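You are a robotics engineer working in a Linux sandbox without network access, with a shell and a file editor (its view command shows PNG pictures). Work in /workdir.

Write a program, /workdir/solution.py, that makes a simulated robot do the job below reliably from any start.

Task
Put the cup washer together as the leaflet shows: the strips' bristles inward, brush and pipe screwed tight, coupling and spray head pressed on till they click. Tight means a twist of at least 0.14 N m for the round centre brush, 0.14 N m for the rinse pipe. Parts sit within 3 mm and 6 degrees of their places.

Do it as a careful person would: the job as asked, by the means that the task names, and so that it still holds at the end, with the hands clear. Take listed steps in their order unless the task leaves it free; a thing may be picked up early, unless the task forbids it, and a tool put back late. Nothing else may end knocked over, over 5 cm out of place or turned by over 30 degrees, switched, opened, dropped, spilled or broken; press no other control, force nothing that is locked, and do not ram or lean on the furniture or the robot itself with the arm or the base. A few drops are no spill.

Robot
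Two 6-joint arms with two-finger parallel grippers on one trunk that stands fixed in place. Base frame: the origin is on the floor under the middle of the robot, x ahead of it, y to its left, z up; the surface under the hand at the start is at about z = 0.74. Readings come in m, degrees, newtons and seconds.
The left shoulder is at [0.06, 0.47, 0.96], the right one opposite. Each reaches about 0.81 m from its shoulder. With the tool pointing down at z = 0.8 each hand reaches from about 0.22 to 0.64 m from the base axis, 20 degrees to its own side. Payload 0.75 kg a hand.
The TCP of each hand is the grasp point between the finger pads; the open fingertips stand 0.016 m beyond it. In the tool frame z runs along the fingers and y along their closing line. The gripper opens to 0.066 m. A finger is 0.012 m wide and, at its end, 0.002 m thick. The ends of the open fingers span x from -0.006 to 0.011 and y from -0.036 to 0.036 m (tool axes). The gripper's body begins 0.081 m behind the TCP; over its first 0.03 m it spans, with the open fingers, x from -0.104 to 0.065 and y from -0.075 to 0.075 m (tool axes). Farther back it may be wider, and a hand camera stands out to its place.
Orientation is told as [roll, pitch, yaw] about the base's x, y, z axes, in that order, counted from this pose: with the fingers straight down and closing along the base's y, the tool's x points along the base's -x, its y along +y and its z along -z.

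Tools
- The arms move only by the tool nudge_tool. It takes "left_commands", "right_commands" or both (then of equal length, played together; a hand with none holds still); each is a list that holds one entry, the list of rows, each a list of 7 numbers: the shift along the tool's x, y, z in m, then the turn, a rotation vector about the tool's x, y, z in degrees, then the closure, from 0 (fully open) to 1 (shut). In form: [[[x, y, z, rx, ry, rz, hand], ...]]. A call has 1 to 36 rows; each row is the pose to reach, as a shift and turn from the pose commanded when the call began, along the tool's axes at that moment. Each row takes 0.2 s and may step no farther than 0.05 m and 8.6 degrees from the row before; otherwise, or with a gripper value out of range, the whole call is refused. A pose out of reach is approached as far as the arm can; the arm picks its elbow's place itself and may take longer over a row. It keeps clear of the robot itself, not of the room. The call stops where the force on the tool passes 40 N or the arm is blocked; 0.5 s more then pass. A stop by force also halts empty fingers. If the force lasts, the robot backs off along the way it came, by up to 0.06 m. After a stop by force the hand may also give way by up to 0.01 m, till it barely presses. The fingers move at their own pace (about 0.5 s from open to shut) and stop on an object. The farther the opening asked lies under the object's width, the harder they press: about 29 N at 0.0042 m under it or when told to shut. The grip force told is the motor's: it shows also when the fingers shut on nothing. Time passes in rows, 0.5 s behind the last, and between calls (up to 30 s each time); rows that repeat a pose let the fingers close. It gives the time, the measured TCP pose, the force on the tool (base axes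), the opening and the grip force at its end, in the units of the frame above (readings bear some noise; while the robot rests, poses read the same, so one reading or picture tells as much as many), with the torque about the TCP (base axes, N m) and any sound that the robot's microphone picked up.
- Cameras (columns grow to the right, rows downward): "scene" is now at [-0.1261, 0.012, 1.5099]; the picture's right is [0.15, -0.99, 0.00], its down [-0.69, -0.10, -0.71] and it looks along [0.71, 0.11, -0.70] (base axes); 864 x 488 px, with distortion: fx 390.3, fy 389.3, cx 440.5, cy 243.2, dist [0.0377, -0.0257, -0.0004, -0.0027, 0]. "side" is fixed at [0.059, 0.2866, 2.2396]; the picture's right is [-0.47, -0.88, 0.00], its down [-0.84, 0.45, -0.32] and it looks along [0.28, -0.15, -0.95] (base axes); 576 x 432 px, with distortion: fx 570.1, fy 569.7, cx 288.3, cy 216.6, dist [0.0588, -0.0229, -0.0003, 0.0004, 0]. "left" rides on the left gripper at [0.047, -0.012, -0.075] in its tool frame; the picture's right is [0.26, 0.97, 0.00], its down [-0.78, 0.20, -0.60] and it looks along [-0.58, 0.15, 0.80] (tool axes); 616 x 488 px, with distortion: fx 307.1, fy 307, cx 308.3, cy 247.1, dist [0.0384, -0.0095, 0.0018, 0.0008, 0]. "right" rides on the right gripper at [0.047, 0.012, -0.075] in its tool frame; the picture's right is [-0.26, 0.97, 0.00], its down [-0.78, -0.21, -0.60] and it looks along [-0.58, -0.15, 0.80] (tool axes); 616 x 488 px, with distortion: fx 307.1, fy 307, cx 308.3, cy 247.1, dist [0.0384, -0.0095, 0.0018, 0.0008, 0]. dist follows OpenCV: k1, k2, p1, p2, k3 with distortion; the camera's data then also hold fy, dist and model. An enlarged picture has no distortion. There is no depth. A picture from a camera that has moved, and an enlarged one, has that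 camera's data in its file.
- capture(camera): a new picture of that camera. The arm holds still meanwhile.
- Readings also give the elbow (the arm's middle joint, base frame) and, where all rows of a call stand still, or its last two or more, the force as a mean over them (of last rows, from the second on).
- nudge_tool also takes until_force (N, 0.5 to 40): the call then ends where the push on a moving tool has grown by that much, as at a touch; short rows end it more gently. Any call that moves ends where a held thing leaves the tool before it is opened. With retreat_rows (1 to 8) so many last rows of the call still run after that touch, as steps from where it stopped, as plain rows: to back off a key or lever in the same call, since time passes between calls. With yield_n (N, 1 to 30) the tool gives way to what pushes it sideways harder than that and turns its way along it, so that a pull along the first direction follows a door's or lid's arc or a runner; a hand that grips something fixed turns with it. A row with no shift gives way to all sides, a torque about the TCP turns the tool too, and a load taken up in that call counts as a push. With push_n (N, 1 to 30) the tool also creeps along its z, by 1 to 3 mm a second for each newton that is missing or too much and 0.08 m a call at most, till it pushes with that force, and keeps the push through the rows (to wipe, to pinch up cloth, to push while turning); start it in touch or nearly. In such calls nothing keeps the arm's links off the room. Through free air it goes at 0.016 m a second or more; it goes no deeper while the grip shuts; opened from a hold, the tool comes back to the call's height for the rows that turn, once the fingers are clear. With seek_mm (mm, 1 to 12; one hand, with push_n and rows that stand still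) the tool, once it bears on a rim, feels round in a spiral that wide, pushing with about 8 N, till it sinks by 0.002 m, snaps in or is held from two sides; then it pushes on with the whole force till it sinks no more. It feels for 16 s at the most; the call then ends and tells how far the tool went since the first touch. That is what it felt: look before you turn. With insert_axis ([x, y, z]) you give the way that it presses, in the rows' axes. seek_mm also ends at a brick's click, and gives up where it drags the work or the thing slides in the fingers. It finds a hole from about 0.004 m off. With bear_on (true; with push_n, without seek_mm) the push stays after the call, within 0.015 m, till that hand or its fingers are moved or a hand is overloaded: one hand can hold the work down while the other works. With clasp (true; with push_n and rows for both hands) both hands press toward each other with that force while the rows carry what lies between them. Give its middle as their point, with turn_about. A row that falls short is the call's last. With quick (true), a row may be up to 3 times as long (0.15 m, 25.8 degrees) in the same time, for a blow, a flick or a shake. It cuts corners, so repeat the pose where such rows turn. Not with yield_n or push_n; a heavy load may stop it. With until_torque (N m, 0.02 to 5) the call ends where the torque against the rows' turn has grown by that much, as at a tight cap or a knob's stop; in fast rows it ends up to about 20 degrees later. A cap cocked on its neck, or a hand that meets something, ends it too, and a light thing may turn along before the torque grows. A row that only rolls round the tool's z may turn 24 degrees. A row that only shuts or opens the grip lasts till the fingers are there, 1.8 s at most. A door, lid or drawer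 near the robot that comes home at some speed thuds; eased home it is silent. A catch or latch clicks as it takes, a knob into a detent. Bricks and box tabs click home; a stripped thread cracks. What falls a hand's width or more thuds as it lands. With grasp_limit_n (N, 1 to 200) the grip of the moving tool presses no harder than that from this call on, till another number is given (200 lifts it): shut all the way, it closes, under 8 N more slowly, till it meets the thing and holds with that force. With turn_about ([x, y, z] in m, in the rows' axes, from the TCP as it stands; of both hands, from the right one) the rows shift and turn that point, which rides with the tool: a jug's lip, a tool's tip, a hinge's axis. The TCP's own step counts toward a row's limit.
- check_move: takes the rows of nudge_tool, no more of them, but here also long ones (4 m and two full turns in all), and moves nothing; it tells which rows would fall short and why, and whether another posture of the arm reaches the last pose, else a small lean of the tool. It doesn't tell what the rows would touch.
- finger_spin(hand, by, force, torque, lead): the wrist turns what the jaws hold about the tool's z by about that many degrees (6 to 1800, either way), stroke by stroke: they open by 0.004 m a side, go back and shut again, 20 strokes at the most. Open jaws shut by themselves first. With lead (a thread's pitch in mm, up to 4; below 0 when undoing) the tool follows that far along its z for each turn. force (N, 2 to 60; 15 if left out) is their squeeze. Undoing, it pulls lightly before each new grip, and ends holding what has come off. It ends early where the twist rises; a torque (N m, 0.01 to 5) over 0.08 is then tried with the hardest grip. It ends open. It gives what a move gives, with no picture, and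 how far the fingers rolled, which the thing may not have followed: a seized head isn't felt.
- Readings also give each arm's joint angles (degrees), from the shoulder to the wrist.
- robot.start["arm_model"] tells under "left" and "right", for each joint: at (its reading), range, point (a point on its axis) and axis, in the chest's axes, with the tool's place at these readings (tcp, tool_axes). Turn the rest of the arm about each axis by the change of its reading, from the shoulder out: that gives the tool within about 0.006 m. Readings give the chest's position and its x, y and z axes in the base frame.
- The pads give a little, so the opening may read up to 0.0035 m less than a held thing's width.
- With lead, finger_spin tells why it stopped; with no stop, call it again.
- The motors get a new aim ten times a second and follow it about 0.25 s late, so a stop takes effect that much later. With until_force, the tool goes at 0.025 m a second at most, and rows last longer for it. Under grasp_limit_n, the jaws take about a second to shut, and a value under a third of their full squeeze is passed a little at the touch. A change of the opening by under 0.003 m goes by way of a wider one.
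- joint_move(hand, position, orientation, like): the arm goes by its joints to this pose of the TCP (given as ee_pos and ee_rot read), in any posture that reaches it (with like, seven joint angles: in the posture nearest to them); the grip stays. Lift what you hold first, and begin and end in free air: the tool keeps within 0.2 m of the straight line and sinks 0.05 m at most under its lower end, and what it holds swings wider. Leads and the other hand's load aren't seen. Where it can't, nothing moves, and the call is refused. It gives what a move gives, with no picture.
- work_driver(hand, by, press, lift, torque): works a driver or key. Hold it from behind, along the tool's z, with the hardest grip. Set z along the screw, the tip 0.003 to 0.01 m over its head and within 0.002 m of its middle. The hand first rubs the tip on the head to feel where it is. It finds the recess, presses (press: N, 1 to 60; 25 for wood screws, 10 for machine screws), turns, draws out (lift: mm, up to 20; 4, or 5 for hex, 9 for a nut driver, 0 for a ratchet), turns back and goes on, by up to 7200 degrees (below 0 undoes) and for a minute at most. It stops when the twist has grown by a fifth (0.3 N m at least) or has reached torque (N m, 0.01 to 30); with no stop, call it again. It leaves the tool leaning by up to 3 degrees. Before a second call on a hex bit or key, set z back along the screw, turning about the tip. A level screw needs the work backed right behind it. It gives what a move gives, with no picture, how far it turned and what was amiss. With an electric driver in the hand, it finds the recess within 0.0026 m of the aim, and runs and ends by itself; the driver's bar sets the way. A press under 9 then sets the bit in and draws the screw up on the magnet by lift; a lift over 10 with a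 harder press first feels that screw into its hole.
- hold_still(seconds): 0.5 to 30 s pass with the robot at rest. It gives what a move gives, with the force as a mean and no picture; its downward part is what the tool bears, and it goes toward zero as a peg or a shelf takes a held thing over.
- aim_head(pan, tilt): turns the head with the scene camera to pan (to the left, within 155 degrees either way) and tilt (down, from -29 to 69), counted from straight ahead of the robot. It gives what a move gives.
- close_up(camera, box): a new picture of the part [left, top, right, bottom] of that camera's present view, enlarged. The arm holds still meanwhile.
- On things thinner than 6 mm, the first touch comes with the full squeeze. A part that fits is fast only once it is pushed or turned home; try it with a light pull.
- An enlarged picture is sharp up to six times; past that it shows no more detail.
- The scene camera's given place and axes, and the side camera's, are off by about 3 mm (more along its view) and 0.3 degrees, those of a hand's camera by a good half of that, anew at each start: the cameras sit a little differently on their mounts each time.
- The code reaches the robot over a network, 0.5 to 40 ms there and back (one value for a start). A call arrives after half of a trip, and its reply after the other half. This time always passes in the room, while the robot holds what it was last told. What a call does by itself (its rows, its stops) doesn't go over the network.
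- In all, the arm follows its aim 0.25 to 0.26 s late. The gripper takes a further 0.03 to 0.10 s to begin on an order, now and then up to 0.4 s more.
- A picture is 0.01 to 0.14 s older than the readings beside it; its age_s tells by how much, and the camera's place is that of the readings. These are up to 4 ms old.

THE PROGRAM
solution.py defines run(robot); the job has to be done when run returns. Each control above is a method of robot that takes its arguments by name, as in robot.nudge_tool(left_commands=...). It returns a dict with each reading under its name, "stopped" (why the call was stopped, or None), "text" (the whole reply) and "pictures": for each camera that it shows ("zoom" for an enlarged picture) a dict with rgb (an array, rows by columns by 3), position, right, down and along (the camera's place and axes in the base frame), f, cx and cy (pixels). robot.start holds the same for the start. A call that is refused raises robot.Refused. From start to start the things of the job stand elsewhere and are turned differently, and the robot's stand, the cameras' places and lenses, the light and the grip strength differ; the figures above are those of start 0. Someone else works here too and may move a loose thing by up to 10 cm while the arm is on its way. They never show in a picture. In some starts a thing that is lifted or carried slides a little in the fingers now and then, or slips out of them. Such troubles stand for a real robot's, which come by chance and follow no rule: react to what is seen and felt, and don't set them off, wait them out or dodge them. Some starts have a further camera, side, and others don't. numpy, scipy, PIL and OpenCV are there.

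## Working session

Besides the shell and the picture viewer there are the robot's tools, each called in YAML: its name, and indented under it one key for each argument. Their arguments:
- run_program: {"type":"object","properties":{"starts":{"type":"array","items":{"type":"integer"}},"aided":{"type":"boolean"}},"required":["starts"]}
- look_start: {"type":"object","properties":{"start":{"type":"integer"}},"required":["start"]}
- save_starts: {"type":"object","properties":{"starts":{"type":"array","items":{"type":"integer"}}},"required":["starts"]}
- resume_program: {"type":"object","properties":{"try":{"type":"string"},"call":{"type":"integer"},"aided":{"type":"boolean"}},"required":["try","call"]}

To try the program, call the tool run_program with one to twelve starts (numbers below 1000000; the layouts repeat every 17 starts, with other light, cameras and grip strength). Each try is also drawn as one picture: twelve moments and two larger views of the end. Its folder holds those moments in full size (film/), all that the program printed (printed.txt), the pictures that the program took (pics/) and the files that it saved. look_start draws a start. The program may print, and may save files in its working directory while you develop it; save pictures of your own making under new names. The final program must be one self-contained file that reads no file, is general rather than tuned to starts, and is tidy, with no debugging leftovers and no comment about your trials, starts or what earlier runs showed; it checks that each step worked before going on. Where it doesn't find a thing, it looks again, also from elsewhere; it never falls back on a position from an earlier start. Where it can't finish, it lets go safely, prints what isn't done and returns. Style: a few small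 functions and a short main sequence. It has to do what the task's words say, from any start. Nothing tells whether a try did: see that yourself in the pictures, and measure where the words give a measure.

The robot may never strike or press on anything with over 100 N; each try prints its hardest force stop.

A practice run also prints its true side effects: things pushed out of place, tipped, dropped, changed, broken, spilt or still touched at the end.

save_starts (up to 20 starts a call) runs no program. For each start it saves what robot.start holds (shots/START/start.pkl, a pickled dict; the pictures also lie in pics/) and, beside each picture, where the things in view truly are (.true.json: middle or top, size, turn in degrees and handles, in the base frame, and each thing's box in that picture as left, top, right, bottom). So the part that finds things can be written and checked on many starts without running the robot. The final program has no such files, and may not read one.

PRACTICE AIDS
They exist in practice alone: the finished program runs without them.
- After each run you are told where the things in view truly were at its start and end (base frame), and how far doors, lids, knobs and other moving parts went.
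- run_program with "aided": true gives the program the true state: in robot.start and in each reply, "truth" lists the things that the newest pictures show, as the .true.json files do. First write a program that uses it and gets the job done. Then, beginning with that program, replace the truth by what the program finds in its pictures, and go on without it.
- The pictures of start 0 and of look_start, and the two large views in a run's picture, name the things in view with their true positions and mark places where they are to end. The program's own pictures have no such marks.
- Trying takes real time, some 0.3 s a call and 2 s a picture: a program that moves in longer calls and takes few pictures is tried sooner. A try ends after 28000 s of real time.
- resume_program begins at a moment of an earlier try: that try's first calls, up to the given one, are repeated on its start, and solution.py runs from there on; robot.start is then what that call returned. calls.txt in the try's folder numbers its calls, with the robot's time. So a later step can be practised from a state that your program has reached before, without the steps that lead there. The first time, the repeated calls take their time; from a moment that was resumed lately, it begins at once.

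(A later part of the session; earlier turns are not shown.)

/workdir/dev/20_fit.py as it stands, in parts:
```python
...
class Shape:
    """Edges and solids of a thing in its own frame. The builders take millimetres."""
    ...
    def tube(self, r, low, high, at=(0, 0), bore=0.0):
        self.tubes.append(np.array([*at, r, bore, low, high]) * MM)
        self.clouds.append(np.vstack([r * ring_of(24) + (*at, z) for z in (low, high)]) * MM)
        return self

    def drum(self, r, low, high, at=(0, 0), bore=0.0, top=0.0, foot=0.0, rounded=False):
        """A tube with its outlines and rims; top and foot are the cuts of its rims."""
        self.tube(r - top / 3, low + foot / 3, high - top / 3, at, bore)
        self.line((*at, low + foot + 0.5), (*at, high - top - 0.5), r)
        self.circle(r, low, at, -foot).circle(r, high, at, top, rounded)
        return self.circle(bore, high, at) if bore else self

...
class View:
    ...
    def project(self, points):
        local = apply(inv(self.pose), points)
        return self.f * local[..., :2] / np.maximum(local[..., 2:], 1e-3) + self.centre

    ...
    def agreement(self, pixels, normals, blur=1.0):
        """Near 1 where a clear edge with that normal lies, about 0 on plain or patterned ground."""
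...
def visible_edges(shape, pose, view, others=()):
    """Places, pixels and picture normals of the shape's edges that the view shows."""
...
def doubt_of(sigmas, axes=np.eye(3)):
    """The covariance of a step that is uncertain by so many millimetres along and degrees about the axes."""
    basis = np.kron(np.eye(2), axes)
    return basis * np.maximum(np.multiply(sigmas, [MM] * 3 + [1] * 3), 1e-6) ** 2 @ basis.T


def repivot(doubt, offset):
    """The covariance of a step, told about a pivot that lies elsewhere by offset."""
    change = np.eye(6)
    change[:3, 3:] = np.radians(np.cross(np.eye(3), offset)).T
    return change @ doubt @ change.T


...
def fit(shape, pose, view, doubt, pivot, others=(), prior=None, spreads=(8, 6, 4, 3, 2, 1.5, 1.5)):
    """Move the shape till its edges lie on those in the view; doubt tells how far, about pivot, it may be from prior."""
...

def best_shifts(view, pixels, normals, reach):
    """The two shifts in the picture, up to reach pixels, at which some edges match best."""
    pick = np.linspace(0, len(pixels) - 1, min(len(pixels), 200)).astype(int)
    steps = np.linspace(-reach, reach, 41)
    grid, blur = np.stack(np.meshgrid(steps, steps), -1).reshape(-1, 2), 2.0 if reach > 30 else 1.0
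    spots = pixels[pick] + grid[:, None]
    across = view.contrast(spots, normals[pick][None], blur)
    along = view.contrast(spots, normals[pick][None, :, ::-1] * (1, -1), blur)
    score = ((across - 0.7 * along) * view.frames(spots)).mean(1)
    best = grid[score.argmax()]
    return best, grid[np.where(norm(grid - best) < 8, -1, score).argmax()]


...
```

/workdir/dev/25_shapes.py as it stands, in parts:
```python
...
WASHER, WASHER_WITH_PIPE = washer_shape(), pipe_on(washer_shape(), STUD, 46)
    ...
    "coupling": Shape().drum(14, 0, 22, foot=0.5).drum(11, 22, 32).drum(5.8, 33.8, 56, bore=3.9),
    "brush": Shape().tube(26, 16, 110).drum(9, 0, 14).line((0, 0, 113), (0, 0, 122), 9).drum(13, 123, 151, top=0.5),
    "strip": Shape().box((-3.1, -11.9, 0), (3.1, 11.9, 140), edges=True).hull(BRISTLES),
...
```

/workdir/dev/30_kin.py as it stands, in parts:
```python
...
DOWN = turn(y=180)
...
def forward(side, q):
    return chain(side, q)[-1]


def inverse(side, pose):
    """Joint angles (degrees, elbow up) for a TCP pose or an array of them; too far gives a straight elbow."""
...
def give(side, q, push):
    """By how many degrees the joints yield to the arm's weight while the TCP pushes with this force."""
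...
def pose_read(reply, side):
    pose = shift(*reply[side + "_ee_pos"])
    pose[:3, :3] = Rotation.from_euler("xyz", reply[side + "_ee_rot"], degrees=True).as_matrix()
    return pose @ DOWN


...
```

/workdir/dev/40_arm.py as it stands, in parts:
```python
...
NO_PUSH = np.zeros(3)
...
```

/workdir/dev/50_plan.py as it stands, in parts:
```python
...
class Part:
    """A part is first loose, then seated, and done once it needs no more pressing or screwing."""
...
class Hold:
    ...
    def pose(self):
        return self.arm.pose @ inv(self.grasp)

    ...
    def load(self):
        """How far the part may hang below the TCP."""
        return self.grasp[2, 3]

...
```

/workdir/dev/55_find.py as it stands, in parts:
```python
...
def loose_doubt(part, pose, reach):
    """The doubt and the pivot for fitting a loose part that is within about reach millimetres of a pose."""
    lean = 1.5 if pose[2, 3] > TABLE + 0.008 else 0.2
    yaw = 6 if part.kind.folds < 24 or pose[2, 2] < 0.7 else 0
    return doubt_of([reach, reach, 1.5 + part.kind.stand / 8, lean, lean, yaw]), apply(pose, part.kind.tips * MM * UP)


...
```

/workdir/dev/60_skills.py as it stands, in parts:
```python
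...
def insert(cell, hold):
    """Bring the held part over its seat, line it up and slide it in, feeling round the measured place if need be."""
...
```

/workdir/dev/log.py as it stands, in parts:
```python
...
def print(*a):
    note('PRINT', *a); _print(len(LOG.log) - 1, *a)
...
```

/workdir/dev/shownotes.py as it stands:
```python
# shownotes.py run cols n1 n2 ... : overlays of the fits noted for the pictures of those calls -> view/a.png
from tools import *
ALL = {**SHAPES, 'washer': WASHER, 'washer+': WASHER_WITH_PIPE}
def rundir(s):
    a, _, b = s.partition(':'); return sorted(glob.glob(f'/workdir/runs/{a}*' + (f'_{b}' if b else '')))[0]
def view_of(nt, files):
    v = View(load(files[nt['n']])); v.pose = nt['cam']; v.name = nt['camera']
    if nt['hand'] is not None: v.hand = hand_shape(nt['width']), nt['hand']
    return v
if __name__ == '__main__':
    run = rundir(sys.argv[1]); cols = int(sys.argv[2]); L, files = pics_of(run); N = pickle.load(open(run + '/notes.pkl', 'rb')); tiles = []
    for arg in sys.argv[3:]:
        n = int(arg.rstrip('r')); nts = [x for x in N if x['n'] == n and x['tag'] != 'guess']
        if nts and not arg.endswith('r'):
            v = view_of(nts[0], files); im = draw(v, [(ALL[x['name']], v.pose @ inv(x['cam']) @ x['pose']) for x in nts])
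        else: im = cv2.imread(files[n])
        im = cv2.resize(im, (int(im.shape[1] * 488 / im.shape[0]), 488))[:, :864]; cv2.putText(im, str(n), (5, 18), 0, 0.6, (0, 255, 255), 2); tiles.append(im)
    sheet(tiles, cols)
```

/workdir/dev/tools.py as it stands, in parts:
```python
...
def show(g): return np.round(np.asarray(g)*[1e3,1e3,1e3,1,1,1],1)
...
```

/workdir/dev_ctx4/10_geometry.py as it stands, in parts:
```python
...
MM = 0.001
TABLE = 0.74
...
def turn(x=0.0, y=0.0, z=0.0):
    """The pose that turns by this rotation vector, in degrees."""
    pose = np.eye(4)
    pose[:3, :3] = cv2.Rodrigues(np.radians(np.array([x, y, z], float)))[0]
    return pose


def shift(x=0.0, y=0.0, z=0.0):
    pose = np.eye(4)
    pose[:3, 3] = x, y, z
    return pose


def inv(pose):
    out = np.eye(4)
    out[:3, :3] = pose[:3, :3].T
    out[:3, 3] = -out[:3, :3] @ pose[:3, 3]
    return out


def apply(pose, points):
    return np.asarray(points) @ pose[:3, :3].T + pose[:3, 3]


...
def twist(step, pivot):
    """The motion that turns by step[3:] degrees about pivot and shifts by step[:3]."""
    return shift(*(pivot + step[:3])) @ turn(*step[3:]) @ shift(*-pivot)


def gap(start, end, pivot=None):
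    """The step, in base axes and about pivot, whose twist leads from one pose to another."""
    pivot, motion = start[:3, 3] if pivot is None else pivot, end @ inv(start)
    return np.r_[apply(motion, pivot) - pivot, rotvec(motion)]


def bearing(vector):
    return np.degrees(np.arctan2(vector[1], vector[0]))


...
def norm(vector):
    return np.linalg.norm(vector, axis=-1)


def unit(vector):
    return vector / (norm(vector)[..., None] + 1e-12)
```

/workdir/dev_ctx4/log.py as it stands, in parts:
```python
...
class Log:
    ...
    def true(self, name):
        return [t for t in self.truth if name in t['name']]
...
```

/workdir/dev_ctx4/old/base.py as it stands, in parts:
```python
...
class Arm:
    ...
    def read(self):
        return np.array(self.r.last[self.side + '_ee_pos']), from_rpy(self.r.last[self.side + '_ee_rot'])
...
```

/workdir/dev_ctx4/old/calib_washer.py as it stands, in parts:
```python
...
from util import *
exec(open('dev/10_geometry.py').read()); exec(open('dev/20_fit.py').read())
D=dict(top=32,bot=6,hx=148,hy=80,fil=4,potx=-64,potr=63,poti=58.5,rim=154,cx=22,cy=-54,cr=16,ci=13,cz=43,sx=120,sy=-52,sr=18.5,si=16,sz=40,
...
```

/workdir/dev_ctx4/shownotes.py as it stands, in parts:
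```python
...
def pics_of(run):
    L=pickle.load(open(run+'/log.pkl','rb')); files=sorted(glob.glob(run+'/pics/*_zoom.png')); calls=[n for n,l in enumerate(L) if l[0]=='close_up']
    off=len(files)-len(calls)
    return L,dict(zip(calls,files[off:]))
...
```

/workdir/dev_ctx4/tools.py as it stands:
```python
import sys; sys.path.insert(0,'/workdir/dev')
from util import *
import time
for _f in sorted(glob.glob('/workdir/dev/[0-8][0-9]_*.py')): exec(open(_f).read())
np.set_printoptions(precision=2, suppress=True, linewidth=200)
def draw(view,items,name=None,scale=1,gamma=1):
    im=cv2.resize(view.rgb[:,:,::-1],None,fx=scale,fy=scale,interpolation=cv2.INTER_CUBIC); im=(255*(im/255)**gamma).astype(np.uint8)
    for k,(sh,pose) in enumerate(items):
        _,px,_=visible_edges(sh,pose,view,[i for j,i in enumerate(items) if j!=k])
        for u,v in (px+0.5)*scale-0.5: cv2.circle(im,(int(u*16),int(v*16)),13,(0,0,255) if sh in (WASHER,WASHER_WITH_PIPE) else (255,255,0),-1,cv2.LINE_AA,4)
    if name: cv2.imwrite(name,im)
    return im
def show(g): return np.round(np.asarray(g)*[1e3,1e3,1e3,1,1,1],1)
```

View /workdir/view/a.png

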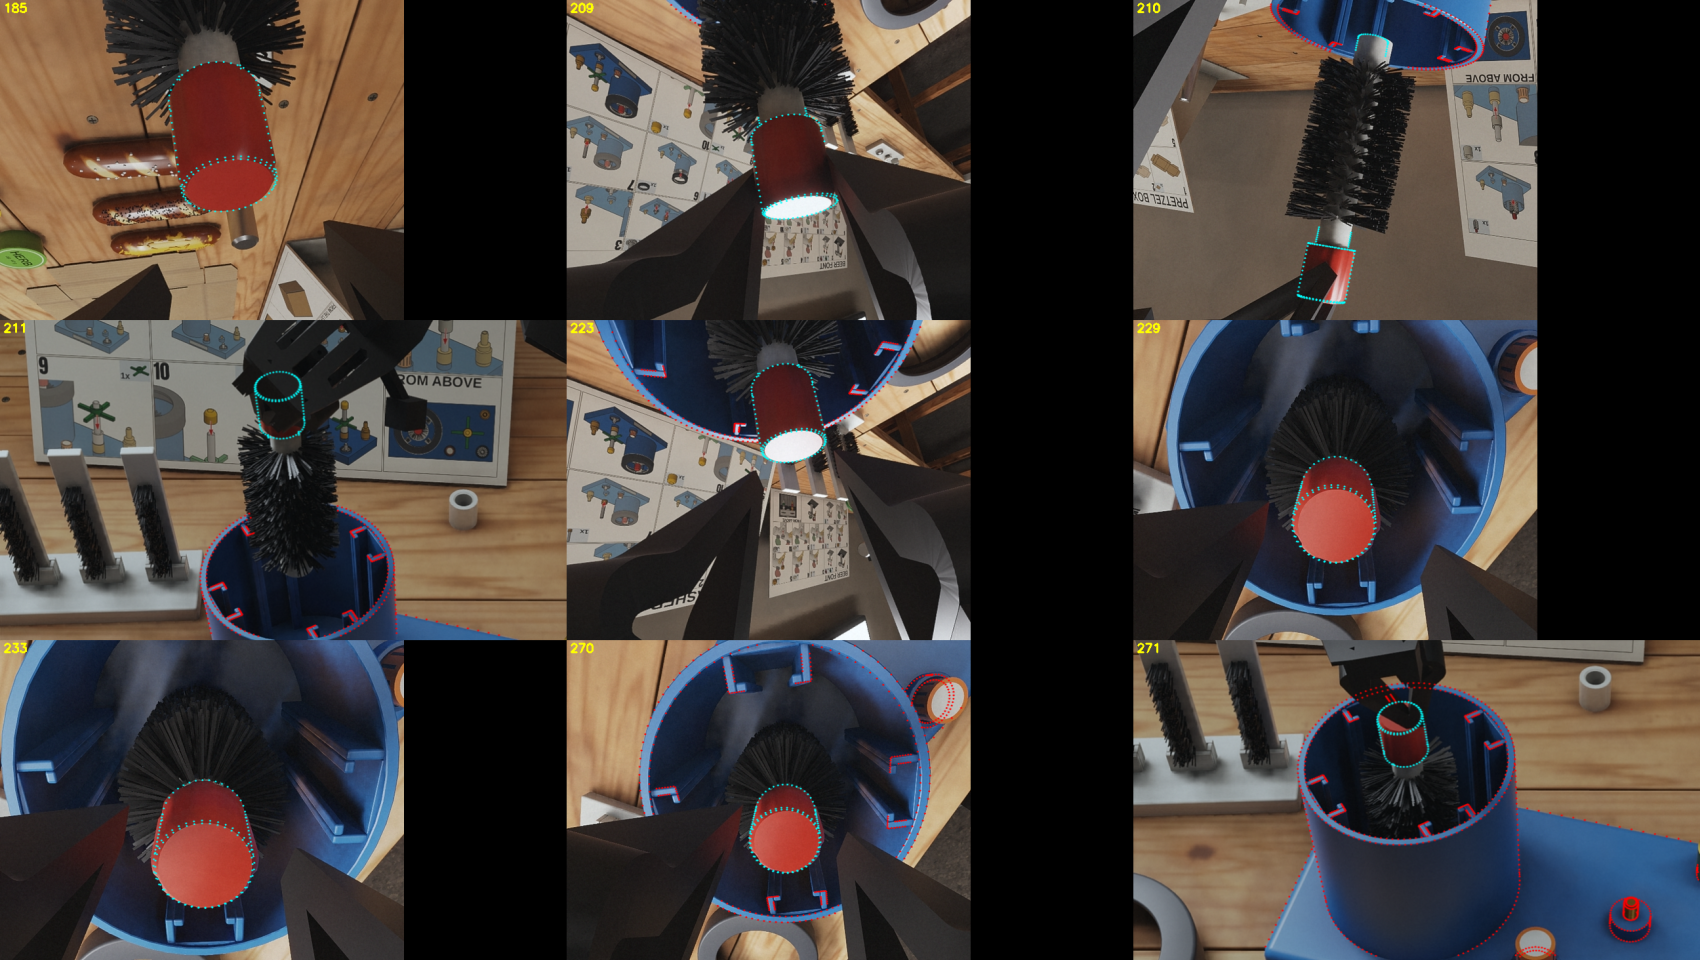

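```bash
cd /workdir; export OMP_NUM_THREADS=1; cat > /tmp/a.py <<'E'
import sys; sys.path.insert(0,'/workdir/dev')
from shownotes import *
run=rundir('018'); L,files=pics_of(run); N=pickle.load(open(run+'/notes.pkl','rb'))
for n in range(256,270):
    name,kw,d=L[n]
    if 'left_ee_pos' in d: print(n,name,len(kw.get('left_commands',[[]])[0]),{k:v for k,v in kw.items() if 'comm' not in k},d['t'],d['left_ee_pos'],d['left_joint angles'][-1],d['left_contact_force'],d['left_moment'],d['left_gripper_width'],d['left_grasp_force'],d['stopped'], d['bias']['left'])
print(L[259][2]['text'][:900])
print([t for t in L[271][2]['truth'] if 'centre' in t['name']])
for x in N:
    if x['tag']=='guess' and 429<x['n']<441 and x['name']=='strip': print(x['n'],x['pose'][:3,3],round(bearing(x['pose'][:3,0])),round(x['pose'][2,2],2),round(x['share'],2),x['extra'])
E
python3 /tmp/a.py
```

```text
256 nudge_tool 4 {} 492.1 [0.4133, 0.0912, 0.9264] 146.5 [2.8, -1.5, 0.5] [0.06, 0.01, 0.03] 0.0343 0.0 None [-0.02 -0.4   0.14  0.04  0.03 -0.1 ]
257 nudge_tool 4 {} 493.4 [0.4112, 0.0938, 0.9219] 146.5 [-0.2, 0.2, -0.9] [-0.02, -0.03, -0.01] 0.0343 0.1 None [-0.02 -0.41  0.26  0.07  0.03 -0.1 ]
258 nudge_tool 3 {'grasp_limit_n': 21.53846153846154} 495.0 [0.4126, 0.0947, 0.9221] 146.5 [-0.6, 0.9, 0.0] [-0.05, 0.09, -0.01] 0.0248 19.5 None [-0.02 -0.41  0.05  0.1   0.05 -0.1 ]
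259 nudge_tool 36 {'until_torque': 0.1} 503.3 [0.4116, 0.0919, 0.9225] -32.7 [-0.7, -1.2, 0.2] [0.04, -0.13, -0.14] 0.0248 19.0 stopped in row 23 (left hand): the torque grew by the amount asked; the commanded pose is now the measured one [-0.02 -0.41  0.05  0.1   0.05 -0.1 ]
260 nudge_tool 3 {'grasp_limit_n': 200} 504.6 [0.4114, 0.092, 0.9225] -32.3 [-0.7, 0.3, -0.9] [-0.04, 0.02, -0.05] 0.0338 0.1 None [-0.02 -0.41  0.05  0.1   0.05 -0.1 ]
261 nudge_tool 25 {} 510.1 [0.4157, 0.0903, 0.9363] 147.1 [3.3, -3.4, -0.2] [0.04, 0.0, 0.03] 0.0338 0.0 None [-0.02 -0.41  0.05  0.1   0.05 -0.1 ]
262 nudge_tool 5 {} 511.6 [0.4116, 0.0925, 0.9325] 146.9 [-1.0, -0.5, 0.0] [-0.01, -0.01, 0.01] 0.0338 0.0 None [-0.07 -0.15  0.25  0.13  0.17  0.15]
263 nudge_tool 4 {} 513.0 [0.4126, 0.0919, 0.9327] 146.6 [-0.5, 1.3, 0.1] [-0.02, -0.03, -0.01] 0.0338 0.0 None [-0.05  0.24  0.15  0.13  0.17  0.34]
264 nudge_tool 4 {} 514.3 [0.4132, 0.0913, 0.9313] 146.6 [-0.4, -0.1, -0.2] [0.0, -0.02, 0.02] 0.0338 0.1 None [-0.04  0.61  0.1   0.13  0.18  0.41]
265 nudge_tool 3 {'grasp_limit_n': 21.53846153846154} 515.8 [0.4116, 0.0911, 0.9313] 146.6 [-3.0, 2.9, 0.1] [-0.11, -0.14, 0.08] 0.0248 19.4 None [-0.04  0.91  0.06  0.13  0.34  0.46]
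266 nudge_tool 36 {'until_torque': 0.1} 516.8 [0.4114, 0.091, 0.9313] 141.9 [0.1, -0.4, 0.1] [0.05, -0.12, -0.21] 0.0248 19.1 stopped in row 3 (left hand): the torque grew by the amount asked; the commanded pose is now the measured one [-0.04  0.91  0.06  0.13  0.34  0.46]
267 nudge_tool 4 {} 518.1 [0.4113, 0.091, 0.9314] 142.1 [0.5, 0.2, -0.5] [0.09, 0.21, 0.01] 0.0248 19.6 None [-0.04  0.91  0.06  0.13  0.34  0.46]
268 nudge_tool 3 {'grasp_limit_n': 200} 519.2 [0.4114, 0.0909, 0.9315] 142.1 [-0.8, 0.2, -0.7] [0.02, 0.06, 0.03] 0.0338 0.0 None [-0.04  0.91  0.06  0.13  0.34  0.46]
269 nudge_tool 6 {} 520.9 [0.4112, 0.0904, 0.9558] 142.5 [-1.1, 1.0, -0.5] [0.0, 0.03, 0.0] 0.0338 0.0 None [-0.04  0.91  0.06  0.13  0.34  0.46]
t: 503.3
left_ee_pos: [0.4116, 0.0919, 0.9225]
left_ee_rot: [-3.5, -5.0, -76.2]
left_contact_force: [-0.7, -1.2, 0.2]
left_moment: [0.04, -0.13, -0.14]
left_gripper_width: 0.0248
left_grasp_force: 19.0
left_joint angles: [44.9, 32.9, 0.0, 68.3, 5.7, 76.4, -32.7]
left_elbow: [0.211, 0.32, 1.1799]
right_ee_pos: [0.2791, -0.549, 1.0788]
right_ee_rot: [0.0, -1.3, -19.0]
right_contact_force: [0.6, -0.1, 0.0]
right_moment: [0.01, 0.0, -0.01]
right_gripper_width: 0.0338
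right_grasp_force: 0.0
right_joint angles: [-19.8, -24.6, 0.0, 110.6, 0.0, 92.7, -0.8]
right_elbow: [-0.0071, -0.4458, 1.2579]
left joints allow a turn about the tool's z of: [140.0, -200.0]
chest position: [0.0, -0.0001, 0.9599]
chest axes: [[1.0, 0.0, 0.0], [0.0, 1.0, 0.0], [0.0, 0.0, 1.0]]
head pan, tilt: [0.0, 50.0]
stopped in row 23 (left hand): the torque grew by the amount asked; the commanded pose is now the measured one
[{'name': 'round centre brush', 'centre': [0.411, 0.089, 0.856], 'size': [0.056, 0.056, 0.151], 'yaw': -126.0, 'tilt': 0, 'foot_top_z': [0.78, 0.931]}]
439 [0.53 0.27 0.75] -151 1.0 0.73 ('strip', 0.6286206245422363, np.float64(0.5))
439 [0.52 0.27 0.76] -176 1.0 0.81 ('strip', 0.6916619539260864, np.float64(0.5))
439 [0.38 0.14 0.79] -71 1.0 0.6 ('strip', 0.5059632062911987, np.float64(0.6875))
439 [0.43 0.04 0.79] 149 1.0 0.44 ('strip', 0.7587225437164307, np.float64(0.5))
439 [0.54 0.28 0.75] -161 0.0 0.72 ('strip', 0.4953663647174835, np.float64(0.5))
439 [0.65 0.32 0.74] 72 0.0 0.81 ('strip', 0.5343807935714722, np.float64(0.5))
439 [0.63 0.31 0.74] -179 -0.0 0.85 ('strip', 0.6407760381698608, np.float64(0.5))
439 [0.33 0.03 0.77] -117 0.01 0.44 ('strip', 0.5029388666152954, np.float64(0.8125))
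439 [0.52 0.27 0.76] 11 0.0 0.75 ('strip', 0.6282252073287964, np.float64(0.5))
439 [0.63 0.31 0.75] -156 0.03 0.84 ('strip', 0.5335034132003784, np.float64(0.5))
439 [0.58 0.07 0.76] 140 0.0 0.0 ('strip', 0.6120733022689819, np.float64(0.0))
439 [0.44 0.14 0.79] -24 0.0 0.19 ('strip', 0.7461036443710327, np.float64(0.125))
440 [0.43 0.04 0.79] 139 1.0 0.48 ('strip', 0.7338731288909912, np.float64(0.5))
440 [0.39 0.15 0.79] -90 1.0 0.41 ('strip', 0.5407339930534363, np.float64(0.6875))
440 [0.44 0.11 0.79] 29 1.0 0.55 ('strip', 0.7155444025993347, np.float64(0.5))
440 [0.35 0.13 0.79] -84 1.0 0.33 ('strip', 0.46176886558532715, np.float64(0.9375))
440 [0.5  0.04 0.74] -80 0.0 0.0 ('strip', 0.5405067205429077, np.float64(0.0))
440 [0.44 0.03 0.78] -113 0.0 0.31 ('strip', 0.5012968182563782, np.float64(0.125))
440 [0.48 0.03 0.78] -88 0.0 0.58 ('strip', 0.42663151025772095, np.float64(0.25))
440 [0.33 0.05 0.78] -67 0.01 0.48 ('strip', 0.3133716583251953, np.float64(1.0))
440 [0.44 0.14 0.79] 3 0.01 0.21 ('strip', 0.7913751602172852, np.float64(0.1875))
440 [ 0.28 -0.1   0.76] 177 -0.0 0.57 ('strip', 0.5199525952339172, np.float64(0.625))
440 [0.43 0.1  0.79] -129 -0.0 0.05 ('strip', 0.6542865037918091, np.float64(0.0625))
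440 [0.49 0.03 0.76] 100 0.0 0.0 ('strip', 0.5025076270103455, np.float64(0.0))
```

```bash
cd /workdir; export OMP_NUM_THREADS=1; cat > /tmp/a.py <<'E'
import sys; sys.path.insert(0,'/workdir/dev')
from shownotes import *
run=rundir('018'); L,files=pics_of(run)
side='left'; cmd=None
for n,(name,kw,d) in enumerate(L[:450]):
    if name=='joint_move' and kw['hand']==side:
        cmd=shift(*kw['position']); cmd[:3,:3]=Rotation.from_euler('xyz',kw['orientation'],degrees=True).as_matrix(); cmd=cmd@DOWN
    if name=='nudge_tool' and side+'_commands' in kw and cmd is not None:
        r=kw[side+'_commands'][0][-1]; cmd=cmd@shift(*r[:3])@turn(*r[3:6]); read=inverse(side,pose_read(d,side))
        res=inverse(side,cmd)-read-give(side,read,NO_PUSH)
        if n in (226,228,232,234,250,256,257,258,259,260,261,262,263,264,265,266,267,268,269,274,276,278,287,293,326,329,376,421,425,430,432,433,434,435,436,437,445,446): print(n,len(kw[side+'_commands'][0]),res,give(side,read,NO_PUSH)[[1,2,4]],d['bias'][side],bool(d['stopped']))
        if d['stopped']: cmd=pose_read(d,side)
E
python3 /tmp/a.py
```

```text
226 13 [-0.01 -0.49 -0.    0.04  0.11  0.21] [-0.34 -0.57  0.01] [ 0.06  0.08  0.16 -0.06 -0.07 -0.11] False
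228 24 [ 0.22  0.16  0.35  0.04  0.23 -0.07] [-1.04 -0.58  0.  ] [ 0.04 -0.15  0.1  -0.06  0.01  0.02] False
232 4 [ 0.01 -0.59  0.26 -0.16  0.16  0.15] [-1.03 -0.58 -0.  ] [ 0.02 -0.35  0.24  0.05  0.08 -0.04] False
234 5 [-0.19 -0.56  0.33  0.26 -0.07 -0.37] [-1.01 -0.58 -0.01] [ 0.02 -0.45  0.25 -0.04  0.11  0.03] False
250 36 [-0.07 -0.35  0.16  0.11  0.05  0.44] [-1.01 -0.59 -0.01] [-0.02 -0.4   0.29  0.03 -0.1  -0.16] False
256 4 [-0.01 -0.44  0.46  0.12  0.05 -0.1 ] [-1.02 -0.59 -0.01] [-0.02 -0.4   0.14  0.04  0.03 -0.1 ] False
257 4 [-0.06 -0.45 -0.27  0.17  0.19 -0.1 ] [-1.01 -0.58 -0.01] [-0.02 -0.41  0.26  0.07  0.03 -0.1 ] False
258 3 [-0.17 -0.43 -0.26 -0.    0.27 -0.07] [-1.01 -0.58 -0.01] [-0.02 -0.41  0.05  0.1   0.05 -0.1 ] False
259 36 [  0.07  -0.55   0.03   0.16   0.31 109.32] [-1.02 -0.58 -0.01] [-0.02 -0.41  0.05  0.1   0.05 -0.1 ] True
260 3 [0.01 1.09 0.45 0.02 0.11 0.41] [-1.01 -0.58 -0.01] [-0.02 -0.41  0.05  0.1   0.05 -0.1 ] False
261 25 [-0.13  0.52  0.57  0.19  0.37  0.53] [-1.01 -0.6  -0.02] [-0.02 -0.41  0.05  0.1   0.05 -0.1 ] False
262 5 [-0.01  0.82  0.01  0.17  0.16  0.63] [-1.01 -0.59 -0.01] [-0.07 -0.15  0.25  0.13  0.17  0.15] False
263 4 [-0.01  1.16  0.04  0.13  0.33  0.52] [-1.01 -0.59 -0.02] [-0.05  0.24  0.15  0.13  0.17  0.34] False
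264 4 [-0.02  1.35  0.01  0.19  0.58  0.54] [-1.01 -0.59 -0.02] [-0.04  0.61  0.1   0.13  0.18  0.41] False
265 3 [0.11 1.29 0.13 0.19 0.16 0.59] [-1.01 -0.59 -0.01] [-0.04  0.91  0.06  0.13  0.34  0.46] False
266 36 [  0.15   1.3    0.11   0.15   0.16 284.04] [-1.01 -0.59 -0.01] [-0.04  0.91  0.06  0.13  0.34  0.46] True
267 4 [-0.03  0.94  0.04  0.13  0.35  0.57] [-1.01 -0.59 -0.01] [-0.04  0.91  0.06  0.13  0.34  0.46] False
268 3 [-0.05  0.97 -0.01  0.19  0.43  0.53] [-1.01 -0.59 -0.02] [-0.04  0.91  0.06  0.13  0.34  0.46] False
269 6 [0.03 0.71 0.29 0.04 0.11 0.72] [-1.01 -0.6  -0.01] [-0.04  0.91  0.06  0.13  0.34  0.46] False
274 21 [-0.41  1.24 -0.8   0.85  0.54  0.11] [-0.94 -0.55  0.01] [-0.44  1.17 -0.24  0.53  0.11  0.12] False
276 5 [-0.05  1.12 -0.84  1.02  0.6   0.59] [-0.93 -0.55 -0.  ] [-0.44  1.19 -0.46  0.57  0.28  0.12] False
278 4 [-0.27  1.11 -0.84  0.9   0.55  0.24] [-0.93 -0.55 -0.  ] [-0.3   1.13 -0.73  0.81  0.44  0.32] False
293 4 [-0.17 -0.15  1.5  -0.16 -0.28  0.69] [-0.99 -0.59 -0.01] [-0.19  0.46  0.05  0.36  0.01  0.63] False
326 4 [-0.18  0.36  0.67 -0.01  0.31  0.67] [-0.97 -0.6  -0.02] [-0.16  0.33  0.89 -0.09  0.04  0.71] False
329 23 [-0.31  1.63 -1.24  1.    0.69 -0.06] [-0.94 -0.56  0.  ] [-0.56  0.74  0.4   0.24  0.17  0.31] False
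376 18 [-0.18  0.8   0.64  0.26 -0.17  0.66] [-0.95 -0.65 -0.07] [-0.61  1.04 -0.29  0.56  0.29  0.03] False
421 21 [-0.15  1.43 -0.67  0.69  0.29  0.32] [-1.03 -0.55  0.02] [-0.47  0.97  0.19  0.32 -0.02  0.2 ] False
425 4 [-0.28  1.03 -0.28  0.69  0.52  0.23] [-1.03 -0.54  0.02] [-0.3   1.13 -0.21  0.64  0.31  0.29] False
430 4 [-0.31  1.35 -0.48  0.89  0.25  0.43] [-1.04 -0.54  0.02] [-0.31  1.37 -0.55  0.88  0.31  0.42] False
434 5 [-0.34  1.16 -0.72  0.74  0.63  0.59] [-1.04 -0.55  0.02] [-0.31  1.37 -0.55  0.88  0.31  0.42] False
435 19 [-1.83  1.48 -0.89  1.53 -0.08 -0.92] [-0.33 -0.57  0.01] [-0.31  1.29 -0.62  0.88  0.44  0.49] False
```

```bash
cd /workdir; export OMP_NUM_THREADS=1; cat > /tmp/a.py <<'E'
import sys; sys.path.insert(0,'/workdir/dev')
from shownotes import *
from scipy.optimize import least_squares
run=rundir('018'); L,files=pics_of(run)
side='left'
def replay(dq):
    cmd=None; out={}
    for n,(name,kw,d) in enumerate(L[:436]):
        if name=='joint_move' and kw['hand']==side:
            cmd=shift(*kw['position']); cmd[:3,:3]=Rotation.from_euler('xyz',kw['orientation'],degrees=True).as_matrix(); cmd=cmd@DOWN
        if name=='nudge_tool' and side+'_commands' in kw and cmd is not None:
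            r=kw[side+'_commands'][0][-1]; cmd=cmd@shift(*r[:3])@turn(*r[3:6]); read=inverse(side,pose_read(d,side))
            out[n]=inverse(side,cmd)-read-give(side,read,NO_PUSH)
            if d['stopped']: cmd=forward(side,read+dq); out.pop(n)
    return out
o=replay(np.zeros(6)); B=np.array([v for n,v in o.items() if n<259]); print('before',B.mean(0),B.std(0))
f=lambda dq:(np.array([v for n,v in replay(dq).items() if n>266])).ravel()
s=least_squares(f,np.zeros(6),diff_step=None,x_scale=1,max_nfev=6); print('dq',s.x); A=s.fun.reshape(-1,6); print('after',A.mean(0),A.std(0))
A=f(np.zeros(6)).reshape(-1,6); print('zero',A.mean(0),A.std(0))
A=f(np.array([0,-1.01,-0.59,0,0,0])).reshape(-1,6); print('give',A.mean(0),A.std(0))
E
python3 /tmp/a.py
```

```text
before [ 0.   -0.25  0.13  0.01  0.03 -0.01] [0.16 0.31 0.24 0.11 0.2  0.3 ]
dq [ 0.13 -0.8  -0.51 -0.15 -0.08 -0.66]
after [-0.   -0.03 -0.01 -0.    0.   -0.06] [0.1  0.25 0.3  0.12 0.23 0.13]
zero [-0.24  0.93  0.06  0.32  0.22  0.47] [0.32 0.42 0.73 0.48 0.29 0.35]
give [-0.13 -0.03 -0.42  0.03  0.17  0.62] [0.09 0.5  0.66 0.12 0.31 0.15]
```

```bash
cd /workdir; export OMP_NUM_THREADS=1; python3 - <<'E'
p='dev/20_fit.py'; s=open(p).read()
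a=s.index('def best_shifts')
s=s[:a]+'''def best_shifts(view, edges, steps, middle, reach):
    """The two shifts in the picture, up to reach pixels, at which some edges match best.

    The columns of steps are the motions about middle that shift it by a pixel to the right and down.
    """
    points, pixels, normals = (values[np.linspace(0, len(values) - 1, min(len(values), 200)).astype(int)] for values in edges)
    moves = view.slopes(points) @ (steps[:3] + np.radians(np.cross(steps[3:].T, (points - middle)[:, None])).swapaxes(1, 2))
    line = np.linspace(-reach, reach, 61)
    grid, blur = np.stack(np.meshgrid(line, line), -1).reshape(-1, 2), 2.0 if reach > 30 else 1.0
    score = view.agreement(pixels + np.einsum("nij,gj->gni", moves, grid), normals, blur).mean(1)
    best = grid[score.argmax()]
    return best, grid[np.where(norm(grid - best) < 8, -1, score).argmax()]


def search(shape, prior, view, doubt, pivot, others=()):
    """Fit a shape from its prior pose and, unless that finds most edges, from other likely poses too."""
    fits, points = [fit(shape, prior, view, doubt, pivot, others)], visible_edges(shape, prior, view, others)[0]
    if fits[0].share < 0.65 and len(points) > 10:
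        middle = points.mean(0)
        local, slopes, ray = repivot(doubt, middle - pivot), view.slopes(middle[None])[0], unit(middle - view.pose[:3, 3])
        blur, roll = slopes @ local[:3, :3] @ slopes.T + 4 * np.eye(2), np.sqrt(ray @ local[3:, 3:] @ ray)
        steps, reach = local[:, :3] @ slopes.T @ np.linalg.inv(blur), 15 + 2 * np.sqrt(blur.max())
        for angle in (0, -0.7 * roll, 0.7 * roll) if roll > 1.5 else (0,):
            rolled = twist(np.r_[0, 0, 0, angle * ray], middle) @ prior
            edges = visible_edges(shape, rolled, view, others)
            for pixels in best_shifts(view, edges, steps, middle, reach) if len(edges[0]) else ():
                fits.append(fit(shape, twist(steps @ pixels, middle) @ rolled, view, doubt, pivot, others, prior))
    return max(fits, key=lambda result: result.share)


'''
open(p,'w').write(s)
E
cat > /tmp/a.py <<'E'
import sys; sys.path.insert(0,'/workdir/dev')
from shownotes import *
run=rundir('018'); L,files=pics_of(run); N=pickle.load(open(run+'/notes.pkl','rb'))
rng=np.random.default_rng(0)
for x in N:
    if x['tag']=='spot' and x['n'] in (31,80,131,185,229,275,330,377,422,580):
        v=view_of(x,files); part=Part(x['name']); true=x['pose']; g=x['extra'][0]
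        if x['n']==422:
            before=twist(-g,true[:3,3])@true; f=search(part.shape,before,v,*loose_doubt(part,before,10)); print('422',f.share,show(gap(before,f.pose))); true=f.pose
        res=[]; t0=time.time()
        for k in range(12):
            b=twist(rng.normal(size=6)*(.008,.008,.002,0,0,5*(part.kind.folds<24)),true[:3,3])@true
            f=search(part.shape,b,v,*loose_doubt(part,b,10)); e=norm((f.pose-true)@(0,0,part.kind.tips*MM,1))*1e3; res.append(f'{e:.0f}/{f.share:.2f}' if e>2 else '.')
        print(x['n'],x['name'],' '.join(res),f'{(time.time()-t0)/12:.2f}s')
print()
for r,lo,hi,ch,fo in [(13,123,151,.5,0),(13,123,151,0,0),(13,122,151,0.5,0),(13,124,151,.5,0),(12.7,123,151,.5,0),(13.3,123,151,.5,0),(13,123,151,1,0),(13,123,151,.5,.7),(13,125,151,.5,0)]:
    sh=Shape().tube(26,16,110).drum(9,0,14).line((0,0,113),(0,0,lo-1),9).drum(r,lo,hi,top=ch,foot=fo); out=[]
    for x in N:
        if x['name']=='brush' and x['n'] in (185,189,223,229,233,270) and x['tag']!='guess':
            v=view_of(x,files); top=apply(x['pose'],(0,0,.14)); f=fit(sh,shift(*top)@shift(z=-.14),v,doubt_of([3,3,3,5,5,0]),top); ray=unit((top-v.pose[:3,3])[:2])
            out.append(f'{np.degrees(f.pose[:2,2]@ray):5.1f} z{(apply(f.pose,(0,0,.151))[2]-TABLE)*1e3:.1f} {f.share:.2f}')
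    print(r,lo,hi,ch,fo,'|'.join(out))
E
python3 /tmp/a.py
```

```text
31 cage . . . . . . . . . . . . 0.11s
80 sieve . . . . . . . . . . . . 0.18s
131 coupling . . . . . . . . . . . . 0.18s
185 brush . . . . . 5/0.24 . 5/0.26 . . . . 0.11s
229 brush . . . . . . . . . . . . 0.14s
275 strip . . . . . . . . . . . . 0.29s
330 strip . . . . 3/0.58 . 2/0.74 . . . 4/0.77 . 0.25s
377 strip . . . . . . . . . . . 9/0.73 0.15s
422 0.4425834256499161 [ 1.4 -3.9  3.2 -0.7  1.4 -0.2]
422 strip . . 6/0.44 . . 6/0.46 . 3/0.47 . 3/0.46 . . 0.26s
580 ring . . . . . . . . . . . . 0.14s

13 123 151 0.5 0   4.3 z167.1 0.48|  4.1 z167.7 0.45|  3.8 z198.2 0.67|  3.9 z193.7 0.64|  4.8 z193.8 0.63|  4.2 z188.4 0.68
13 123 151 0 0   4.5 z166.8 0.57|  4.1 z167.7 0.54|  3.6 z197.9 0.70|  3.9 z192.9 0.71|  4.9 z193.0 0.67|  4.2 z187.3 0.69
13 122 151 0.5 0   3.6 z165.9 0.50|  3.6 z166.9 0.42|  3.1 z197.4 0.66|  3.4 z193.5 0.64|  4.3 z193.5 0.63|  3.7 z188.2 0.67
13 124 151 0.5 0   4.9 z168.1 0.48|  4.2 z168.4 0.47|  4.5 z198.9 0.67|  4.4 z194.0 0.65|  5.3 z194.3 0.62|  4.6 z188.6 0.67
12.7 123 151 0.5 0   3.9 z167.6 0.50|  3.6 z168.0 0.47|  3.4 z198.6 0.67|  4.0 z195.5 0.66|  4.8 z195.4 0.64|  4.1 z190.1 0.68
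13.3 123 151 0.5 0   4.8 z166.5 0.46|  4.3 z167.2 0.47|  4.2 z197.7 0.66|  3.8 z191.9 0.65|  4.5 z192.6 0.64|  4.2 z186.6 0.65
13 123 151 1 0   2.2 z167.4 0.56|  2.1 z167.7 0.55|  2.6 z198.4 0.66|  2.2 z196.5 0.65|  2.7 z196.5 0.66|  2.4 z190.8 0.67
13 123 151 0.5 0.7   4.7 z167.9 0.49|  4.1 z168.2 0.51|  4.3 z198.7 0.68|  4.3 z193.9 0.65|  5.1 z194.1 0.62|  4.5 z188.6 0.68
13 125 151 0.5 0   5.4 z168.7 0.43|  4.6 z168.7 0.40|  5.1 z199.3 0.62|  5.1 z194.3 0.67|  5.8 z194.8 0.63|  5.1 z188.8 0.69
```

```bash
cd /workdir; export OMP_NUM_THREADS=1; cat > /tmp/a.py <<'E'
import sys; sys.path.insert(0,'/workdir/dev')
from shownotes import *
run=rundir('018'); L,files=pics_of(run); N=pickle.load(open(run+'/notes.pkl','rb'))
x=[x for x in N if x['n']==422][0]; v=view_of(x,files); part=Part('strip'); true=x['pose']; g=x['extra'][0]
before=twist(-g,true[:3,3])@true; print(before[:3,3],bearing(before[:3,0]), [t for t in L[422][2]['truth'] if 'strip' in t['name']])
for reach in (10,15,20):
    f=search(part.shape,before,v,*loose_doubt(part,before,reach)); print(reach,f.share,show(gap(before,f.pose)))
X=[(x,view_of(x,files)) for x in N if x['name']=='brush' and x['n'] in (185,189,223,229,233,270) and x['tag']!='guess']
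for r,lo,ch,rd in [(13,123,1.5,0),(13,121,1,0),(13,121,1.5,0),(13,122,1.2,0),(12.8,121,1,0),(13,121,1,1),(13,121,2,1),(13,120,1,0),(12.8,122,1.2,0)]:
    sh=Shape().tube(26,16,110).drum(9,0,14).line((0,0,113),(0,0,lo-1),9).drum(r,lo,151,top=ch,rounded=rd); out=[]
    for x,v in X:
        top=apply(x['pose'],(0,0,.14)); f=fit(sh,shift(*top)@shift(z=-.14),v,doubt_of([3,3,3,5,5,0]),top); ray=unit((top-v.pose[:3,3])[:2])
        out.append(f'{np.degrees(f.pose[:2,2]@ray):4.1f} z{(apply(f.pose,(0,0,.151))[2]-TABLE)*1e3:.1f} {f.share:.2f}')
    print(r,lo,ch,rd,'|'.join(out))
E
python3 /tmp/a.py
```

```text
[0.53 0.27 0.75] -177.66502344370969 [{'name': 'brush strip', 'centre': [0.372, 0.067, 0.844], 'size': [0.024, 0.024, 0.14], 'yaw': 121.0, 'tilt': 0, 'foot_top_z': [0.774, 0.914]}, {'name': 'brush strip', 'centre': [0.45, 0.112, 0.844], 'size': [0.024, 0.024, 0.14], 'yaw': -61.0, 'tilt': 0, 'foot_top_z': [0.774, 0.914]}, {'name': 'brush strip', 'centre': [0.513, 0.264, 0.826], 'size': [0.024, 0.024, 0.14], 'yaw': -87.0, 'tilt': 2, 'foot_top_z': [0.755, 0.896]}, {'name': 'brush strip', 'centre': [0.434, 0.05, 0.844], 'size': [0.024, 0.024, 0.14], 'yaw': -149.0, 'tilt': 0, 'foot_top_z': [0.774, 0.914]}, {'name': 'brush strip holder', 'centre': [0.518, 0.29, 0.757], 'size': [0.206, 0.064, 0.034], 'yaw': -87.0, 'tilt': 0, 'foot_top_z': [0.74, 0.774]}]
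10 0.4425834256499161 [ 1.4 -3.9  3.2 -0.7  1.4 -0.2]
15 0.43396929918092647 [ 0.9 -0.1 -1.5 -0.4  1.5  0.5]
20 0.5476353114325381 [-0.6 45.4  0.4  0.3  0.6  1. ]
13 123 1.5 0  0.7 z168.1 0.64| 0.7 z168.2 0.61| 0.0 z198.8 0.74| 0.9 z198.9 0.69| 1.1 z198.9 0.68| 1.0 z193.1 0.73
13 121 1 0  0.8 z166.1 0.53| 1.7 z167.1 0.48| 1.1 z197.3 0.61| 1.4 z196.1 0.62| 1.9 z195.9 0.65| 1.7 z190.5 0.66
13 121 1.5 0 -0.8 z167.1 0.54| 0.5 z167.9 0.54|-1.1 z198.2 0.66| 0.0 z198.6 0.69| 0.3 z198.5 0.66| 0.3 z192.9 0.72
13 122 1.2 0  0.7 z166.8 0.61| 1.0 z167.2 0.56| 0.2 z197.9 0.71| 1.2 z197.3 0.65| 1.7 z197.2 0.68| 1.5 z191.6 0.69
12.8 121 1 0  0.3 z166.5 0.55| 1.0 z167.1 0.51| 0.7 z197.7 0.60| 1.3 z197.4 0.63| 1.6 z197.1 0.66| 1.6 z191.7 0.67
13 121 1 1 -7.7 z166.3 0.63|-3.3 z167.0 0.53|-2.6 z197.5 0.63|-3.7 z199.8 0.83|-4.0 z199.3 0.83|-3.1 z193.5 0.86
13 121 2 1 -6.5 z167.0 0.67|-4.6 z167.6 0.58|-2.0 z198.1 0.64|-3.3 z200.4 0.83|-3.6 z200.0 0.83|-2.8 z194.2 0.86
13 120 1 0  1.6 z166.6 0.50| 1.8 z167.3 0.45| 0.5 z197.1 0.61| 1.1 z195.9 0.61| 1.5 z195.6 0.65| 1.4 z190.4 0.65
12.8 122 1.2 0  0.3 z167.4 0.63| 0.6 z167.6 0.56|-0.1 z198.4 0.71| 1.0 z198.7 0.65| 1.4 z198.4 0.68| 1.3 z192.9 0.69
```

```bash
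cd /workdir; export OMP_NUM_THREADS=1; sed -i 's/\.line((0, 0, 113), (0, 0, 122), 9)\.drum(13, 123, 151, top=0\.5)/.line((0, 0, 113), (0, 0, 121), 9).drum(13, 122, 151, top=1.3)/' dev/25_shapes.py; cp dev/20_fit.py /tmp/fit_grid.py; python3 - <<'E'
p='dev/20_fit.py'; s=open(p).read()
a=s.index('def best_shifts')
s=s[:a]+'''def likely_steps(view, points, normals, doubt, pivot):
    """A few distinct steps about pivot, drawn by their doubt and then improved, at which some edges match well."""
    turning = np.radians(np.cross(np.eye(3), (points - pivot)[:, None])).swapaxes(1, 2)
    motions = np.concatenate([np.tile(np.eye(3), (len(points), 1, 1)), turning], 2)
    slopes = np.einsum("ni,nij->nj", normals, view.slopes(points) @ motions)
    stiffness, rng = np.linalg.inv(doubt), np.random.default_rng(0)

    def draw(count, covariance):
        return rng.normal(size=(count, 6)) @ np.linalg.cholesky(covariance).T

    def score(steps):
        pixels = view.project(points + np.tensordot(steps, motions, (1, 2)))
        return view.agreement(pixels, normals, 2.0).mean(1) - 0.003 * (steps @ stiffness * steps).sum(1)

    steps = draw(6000, 2 * doubt)
    for keep, pixels in ((150, 6), (60, 5), (30, 3), (30, 2)):
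        near = np.linalg.inv(4 * stiffness + slopes.T @ slopes / len(points) / pixels ** 2)
        trials = steps[np.argsort(-score(steps))[:keep], None] + np.vstack([np.zeros(6), draw(24, near)])
        steps = trials[range(keep), score(trials.reshape(-1, 6)).reshape(keep, -1).argmax(1)]
    chosen = []
    for step in steps[np.argsort(-score(steps))]:
        if all(np.abs(slopes @ (step - other)).mean() > 4 for other in chosen):
            chosen.append(step)
    return chosen[:3]


def search(shape, prior, view, doubt, pivot, others=()):
    """Fit a shape from its prior pose and, unless that finds most edges, from other likely poses too."""
    fits, (points, _, normals) = [fit(shape, prior, view, doubt, pivot, others)], visible_edges(shape, prior, view, others)
    if fits[0].share < 0.7 and len(points) > 10:
        pick = np.linspace(0, len(points), min(len(points), 120), endpoint=False).astype(int)
        for step in likely_steps(view, points[pick], normals[pick], doubt, pivot):
            fits.append(fit(shape, twist(step, pivot) @ prior, view, doubt, pivot, others, prior, (5, 4, 3, 2, 1.5, 1.5)))
    return max(fits, key=lambda result: result.share)


'''
open(p,'w').write(s)
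E
cat > dev/t_search.py <<'E'
from shownotes import *
run=rundir('018'); L,files=pics_of(run); N=pickle.load(open(run+'/notes.pkl','rb'))
rng=np.random.default_rng(0)
for x in N:
    if x['tag']=='spot' and x['n'] in (31,80,131,185,229,275,330,377,422,580):
        v=view_of(x,files); part=Part(x['name']); true=x['pose']; g=x['extra'][0]
        if x['n']==422:
            before=twist(-g,true[:3,3])@true; f=search(part.shape,before,v,*loose_doubt(part,before,10)); print('422',f.share,show(gap(before,f.pose))); true=f.pose
        res=[]; t0=time.time()
        for k in range(14):
            b=twist(rng.normal(size=6)*(.009,.009,.003,1,1,6*(part.kind.folds<24)),true[:3,3])@true
            f=search(part.shape,b,v,*loose_doubt(part,b,10)); e=norm((f.pose-true)@(0,0,part.kind.tips*MM,1))*1e3; res.append(f'{e:.0f}/{f.share:.2f}' if e>3 else '.')
        print(x['n'],x['name'],' '.join(res),f'{(time.time()-t0)/14:.2f}s')
for x in [x for x in N if x['tag']=='lock' and x['camera']!='scene'][:70:7]:
    v=view_of(x,files); true=x['pose']; res=[]; t0=time.time(); eye=v.pose[:3,3]; D=doubt_of([7,7,7,3,3,3])
    for k in range(8):
        b=twist(rng.normal(size=6)*(.006,.006,.006,3,3,3),eye)@true
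        f=search(WASHER,b,v,2.25*D,eye); e=norm((f.pose-true)[:3,3])*1e3; res.append(f'{e:.0f}/{f.share:.2f}' if e>5 else '.')
    print(x['n'],f"{x['share']:.2f}",' '.join(res),f'{(time.time()-t0)/8:.2f}s')
E
python3 dev/t_search.py; cp dev/20_fit.py /tmp/fit_new.py; cp /tmp/fit_grid.py dev/20_fit.py; echo GRID; python3 dev/t_search.py;  cp /tmp/fit_new.py dev/20_fit.py
```

```text
31 cage . . . . . . . . . . . . . . 0.28s
80 sieve . . . . . . . . . . . . . . 0.31s
131 coupling . 3/0.52 . . . . . . . . . 5/0.45 . . 0.24s
185 brush . . . . . . . . . . . . . . 0.26s
229 brush 4/0.62 . . 3/0.65 3/0.65 3/0.65 . . . 3/0.62 3/0.66 . 3/0.66 3/0.65 0.21s
275 strip . . . . . . . . . . . . . . 0.24s
330 strip . . . . . . 4/0.70 . . . 4/0.78 5/0.78 . . 0.20s
377 strip . . . . . . . . . . . . . . 0.21s
422 0.7167051507123389 [ 2.  -4.   4.2  0.4 -2.8  0.3]
422 strip . . 6/0.72 . . . . 4/0.72 4/0.72 5/0.70 . 3/0.64 . 9/0.64 0.30s
580 ring . . . . . . . . . . . . . . 0.21s
7 0.67 . . . . . . . . 0.40s
41 0.73 . . . . . . . . 0.56s
97 0.66 . 14/0.53 . . 13/0.56 . . . 0.49s
147 0.78 . . . . . . . . 0.61s
209 0.33 42/0.33 46/0.35 39/0.00 59/0.33 67/0.12 44/0.37 45/0.37 55/0.00 0.22s
294 0.83 . . . . . . . . 0.69s
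323 0.80 . . . . . . . . 0.71s
369 0.84 6/0.56 13/0.58 . . 6/0.53 6/0.55 19/0.56 7/0.55 0.40s
401 0.85 . 45/-0.00 6/0.52 51/0.00 . 73/0.39 17/0.50 . 0.35s
477 0.78 . . . 21/0.50 . 30/0.46 . . 0.48s
GRID
31 cage . . . . . . . . . . . . 3/0.43 . 0.15s
80 sieve . . . . . . . . . . . . . . 0.16s
131 coupling . 3/0.52 . . . . . . . . . 5/0.46 . . 0.17s
185 brush . 8/0.23 . . . . . . . . . . . . 0.12s
229 brush 4/0.62 . . 3/0.64 3/0.66 3/0.66 . . . 3/0.64 3/0.67 . 3/0.67 3/0.65 0.11s
275 strip . . . 8/0.57 . . 4/0.54 . 14/0.58 . . . . . 0.24s
330 strip . . . . . . . . . . . . . . 0.19s
377 strip . . . . . . . . . 7/0.65 . . . . 0.19s
422 0.4425834256499161 [ 1.4 -3.9  3.2 -0.7  1.4 -0.2]
422 strip . 19/0.44 3/0.47 . 12/0.42 . . . . 6/0.46 6/0.45 10/0.43 4/0.40 10/0.44 0.22s
580 ring . . . . . . . . . . . . . . 0.10s
7 0.67 . . . . . . . . 0.72s
41 0.73 . . . . . . . . 0.78s
97 0.66 . . 13/0.57 11/0.53 12/0.61 11/0.54 . 14/0.54 0.51s
147 0.78 . . . . . 12/0.50 15/0.43 . 0.58s
209 0.33 45/0.30 42/0.31 39/0.00 50/0.31 67/0.12 38/0.30 49/0.30 55/0.00 0.23s
294 0.83 . . 7/0.57 . . . . . 0.95s
323 0.80 . . . . . . . . 0.72s
369 0.84 6/0.59 . 10/0.55 7/0.58 . 6/0.55 . 10/0.45 0.44s
401 0.85 . 45/-0.00 . 51/0.00 7/0.51 77/0.42 10/0.53 . 0.31s
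477 0.78 7/0.48 . . 19/0.33 . . . . 0.60s
```

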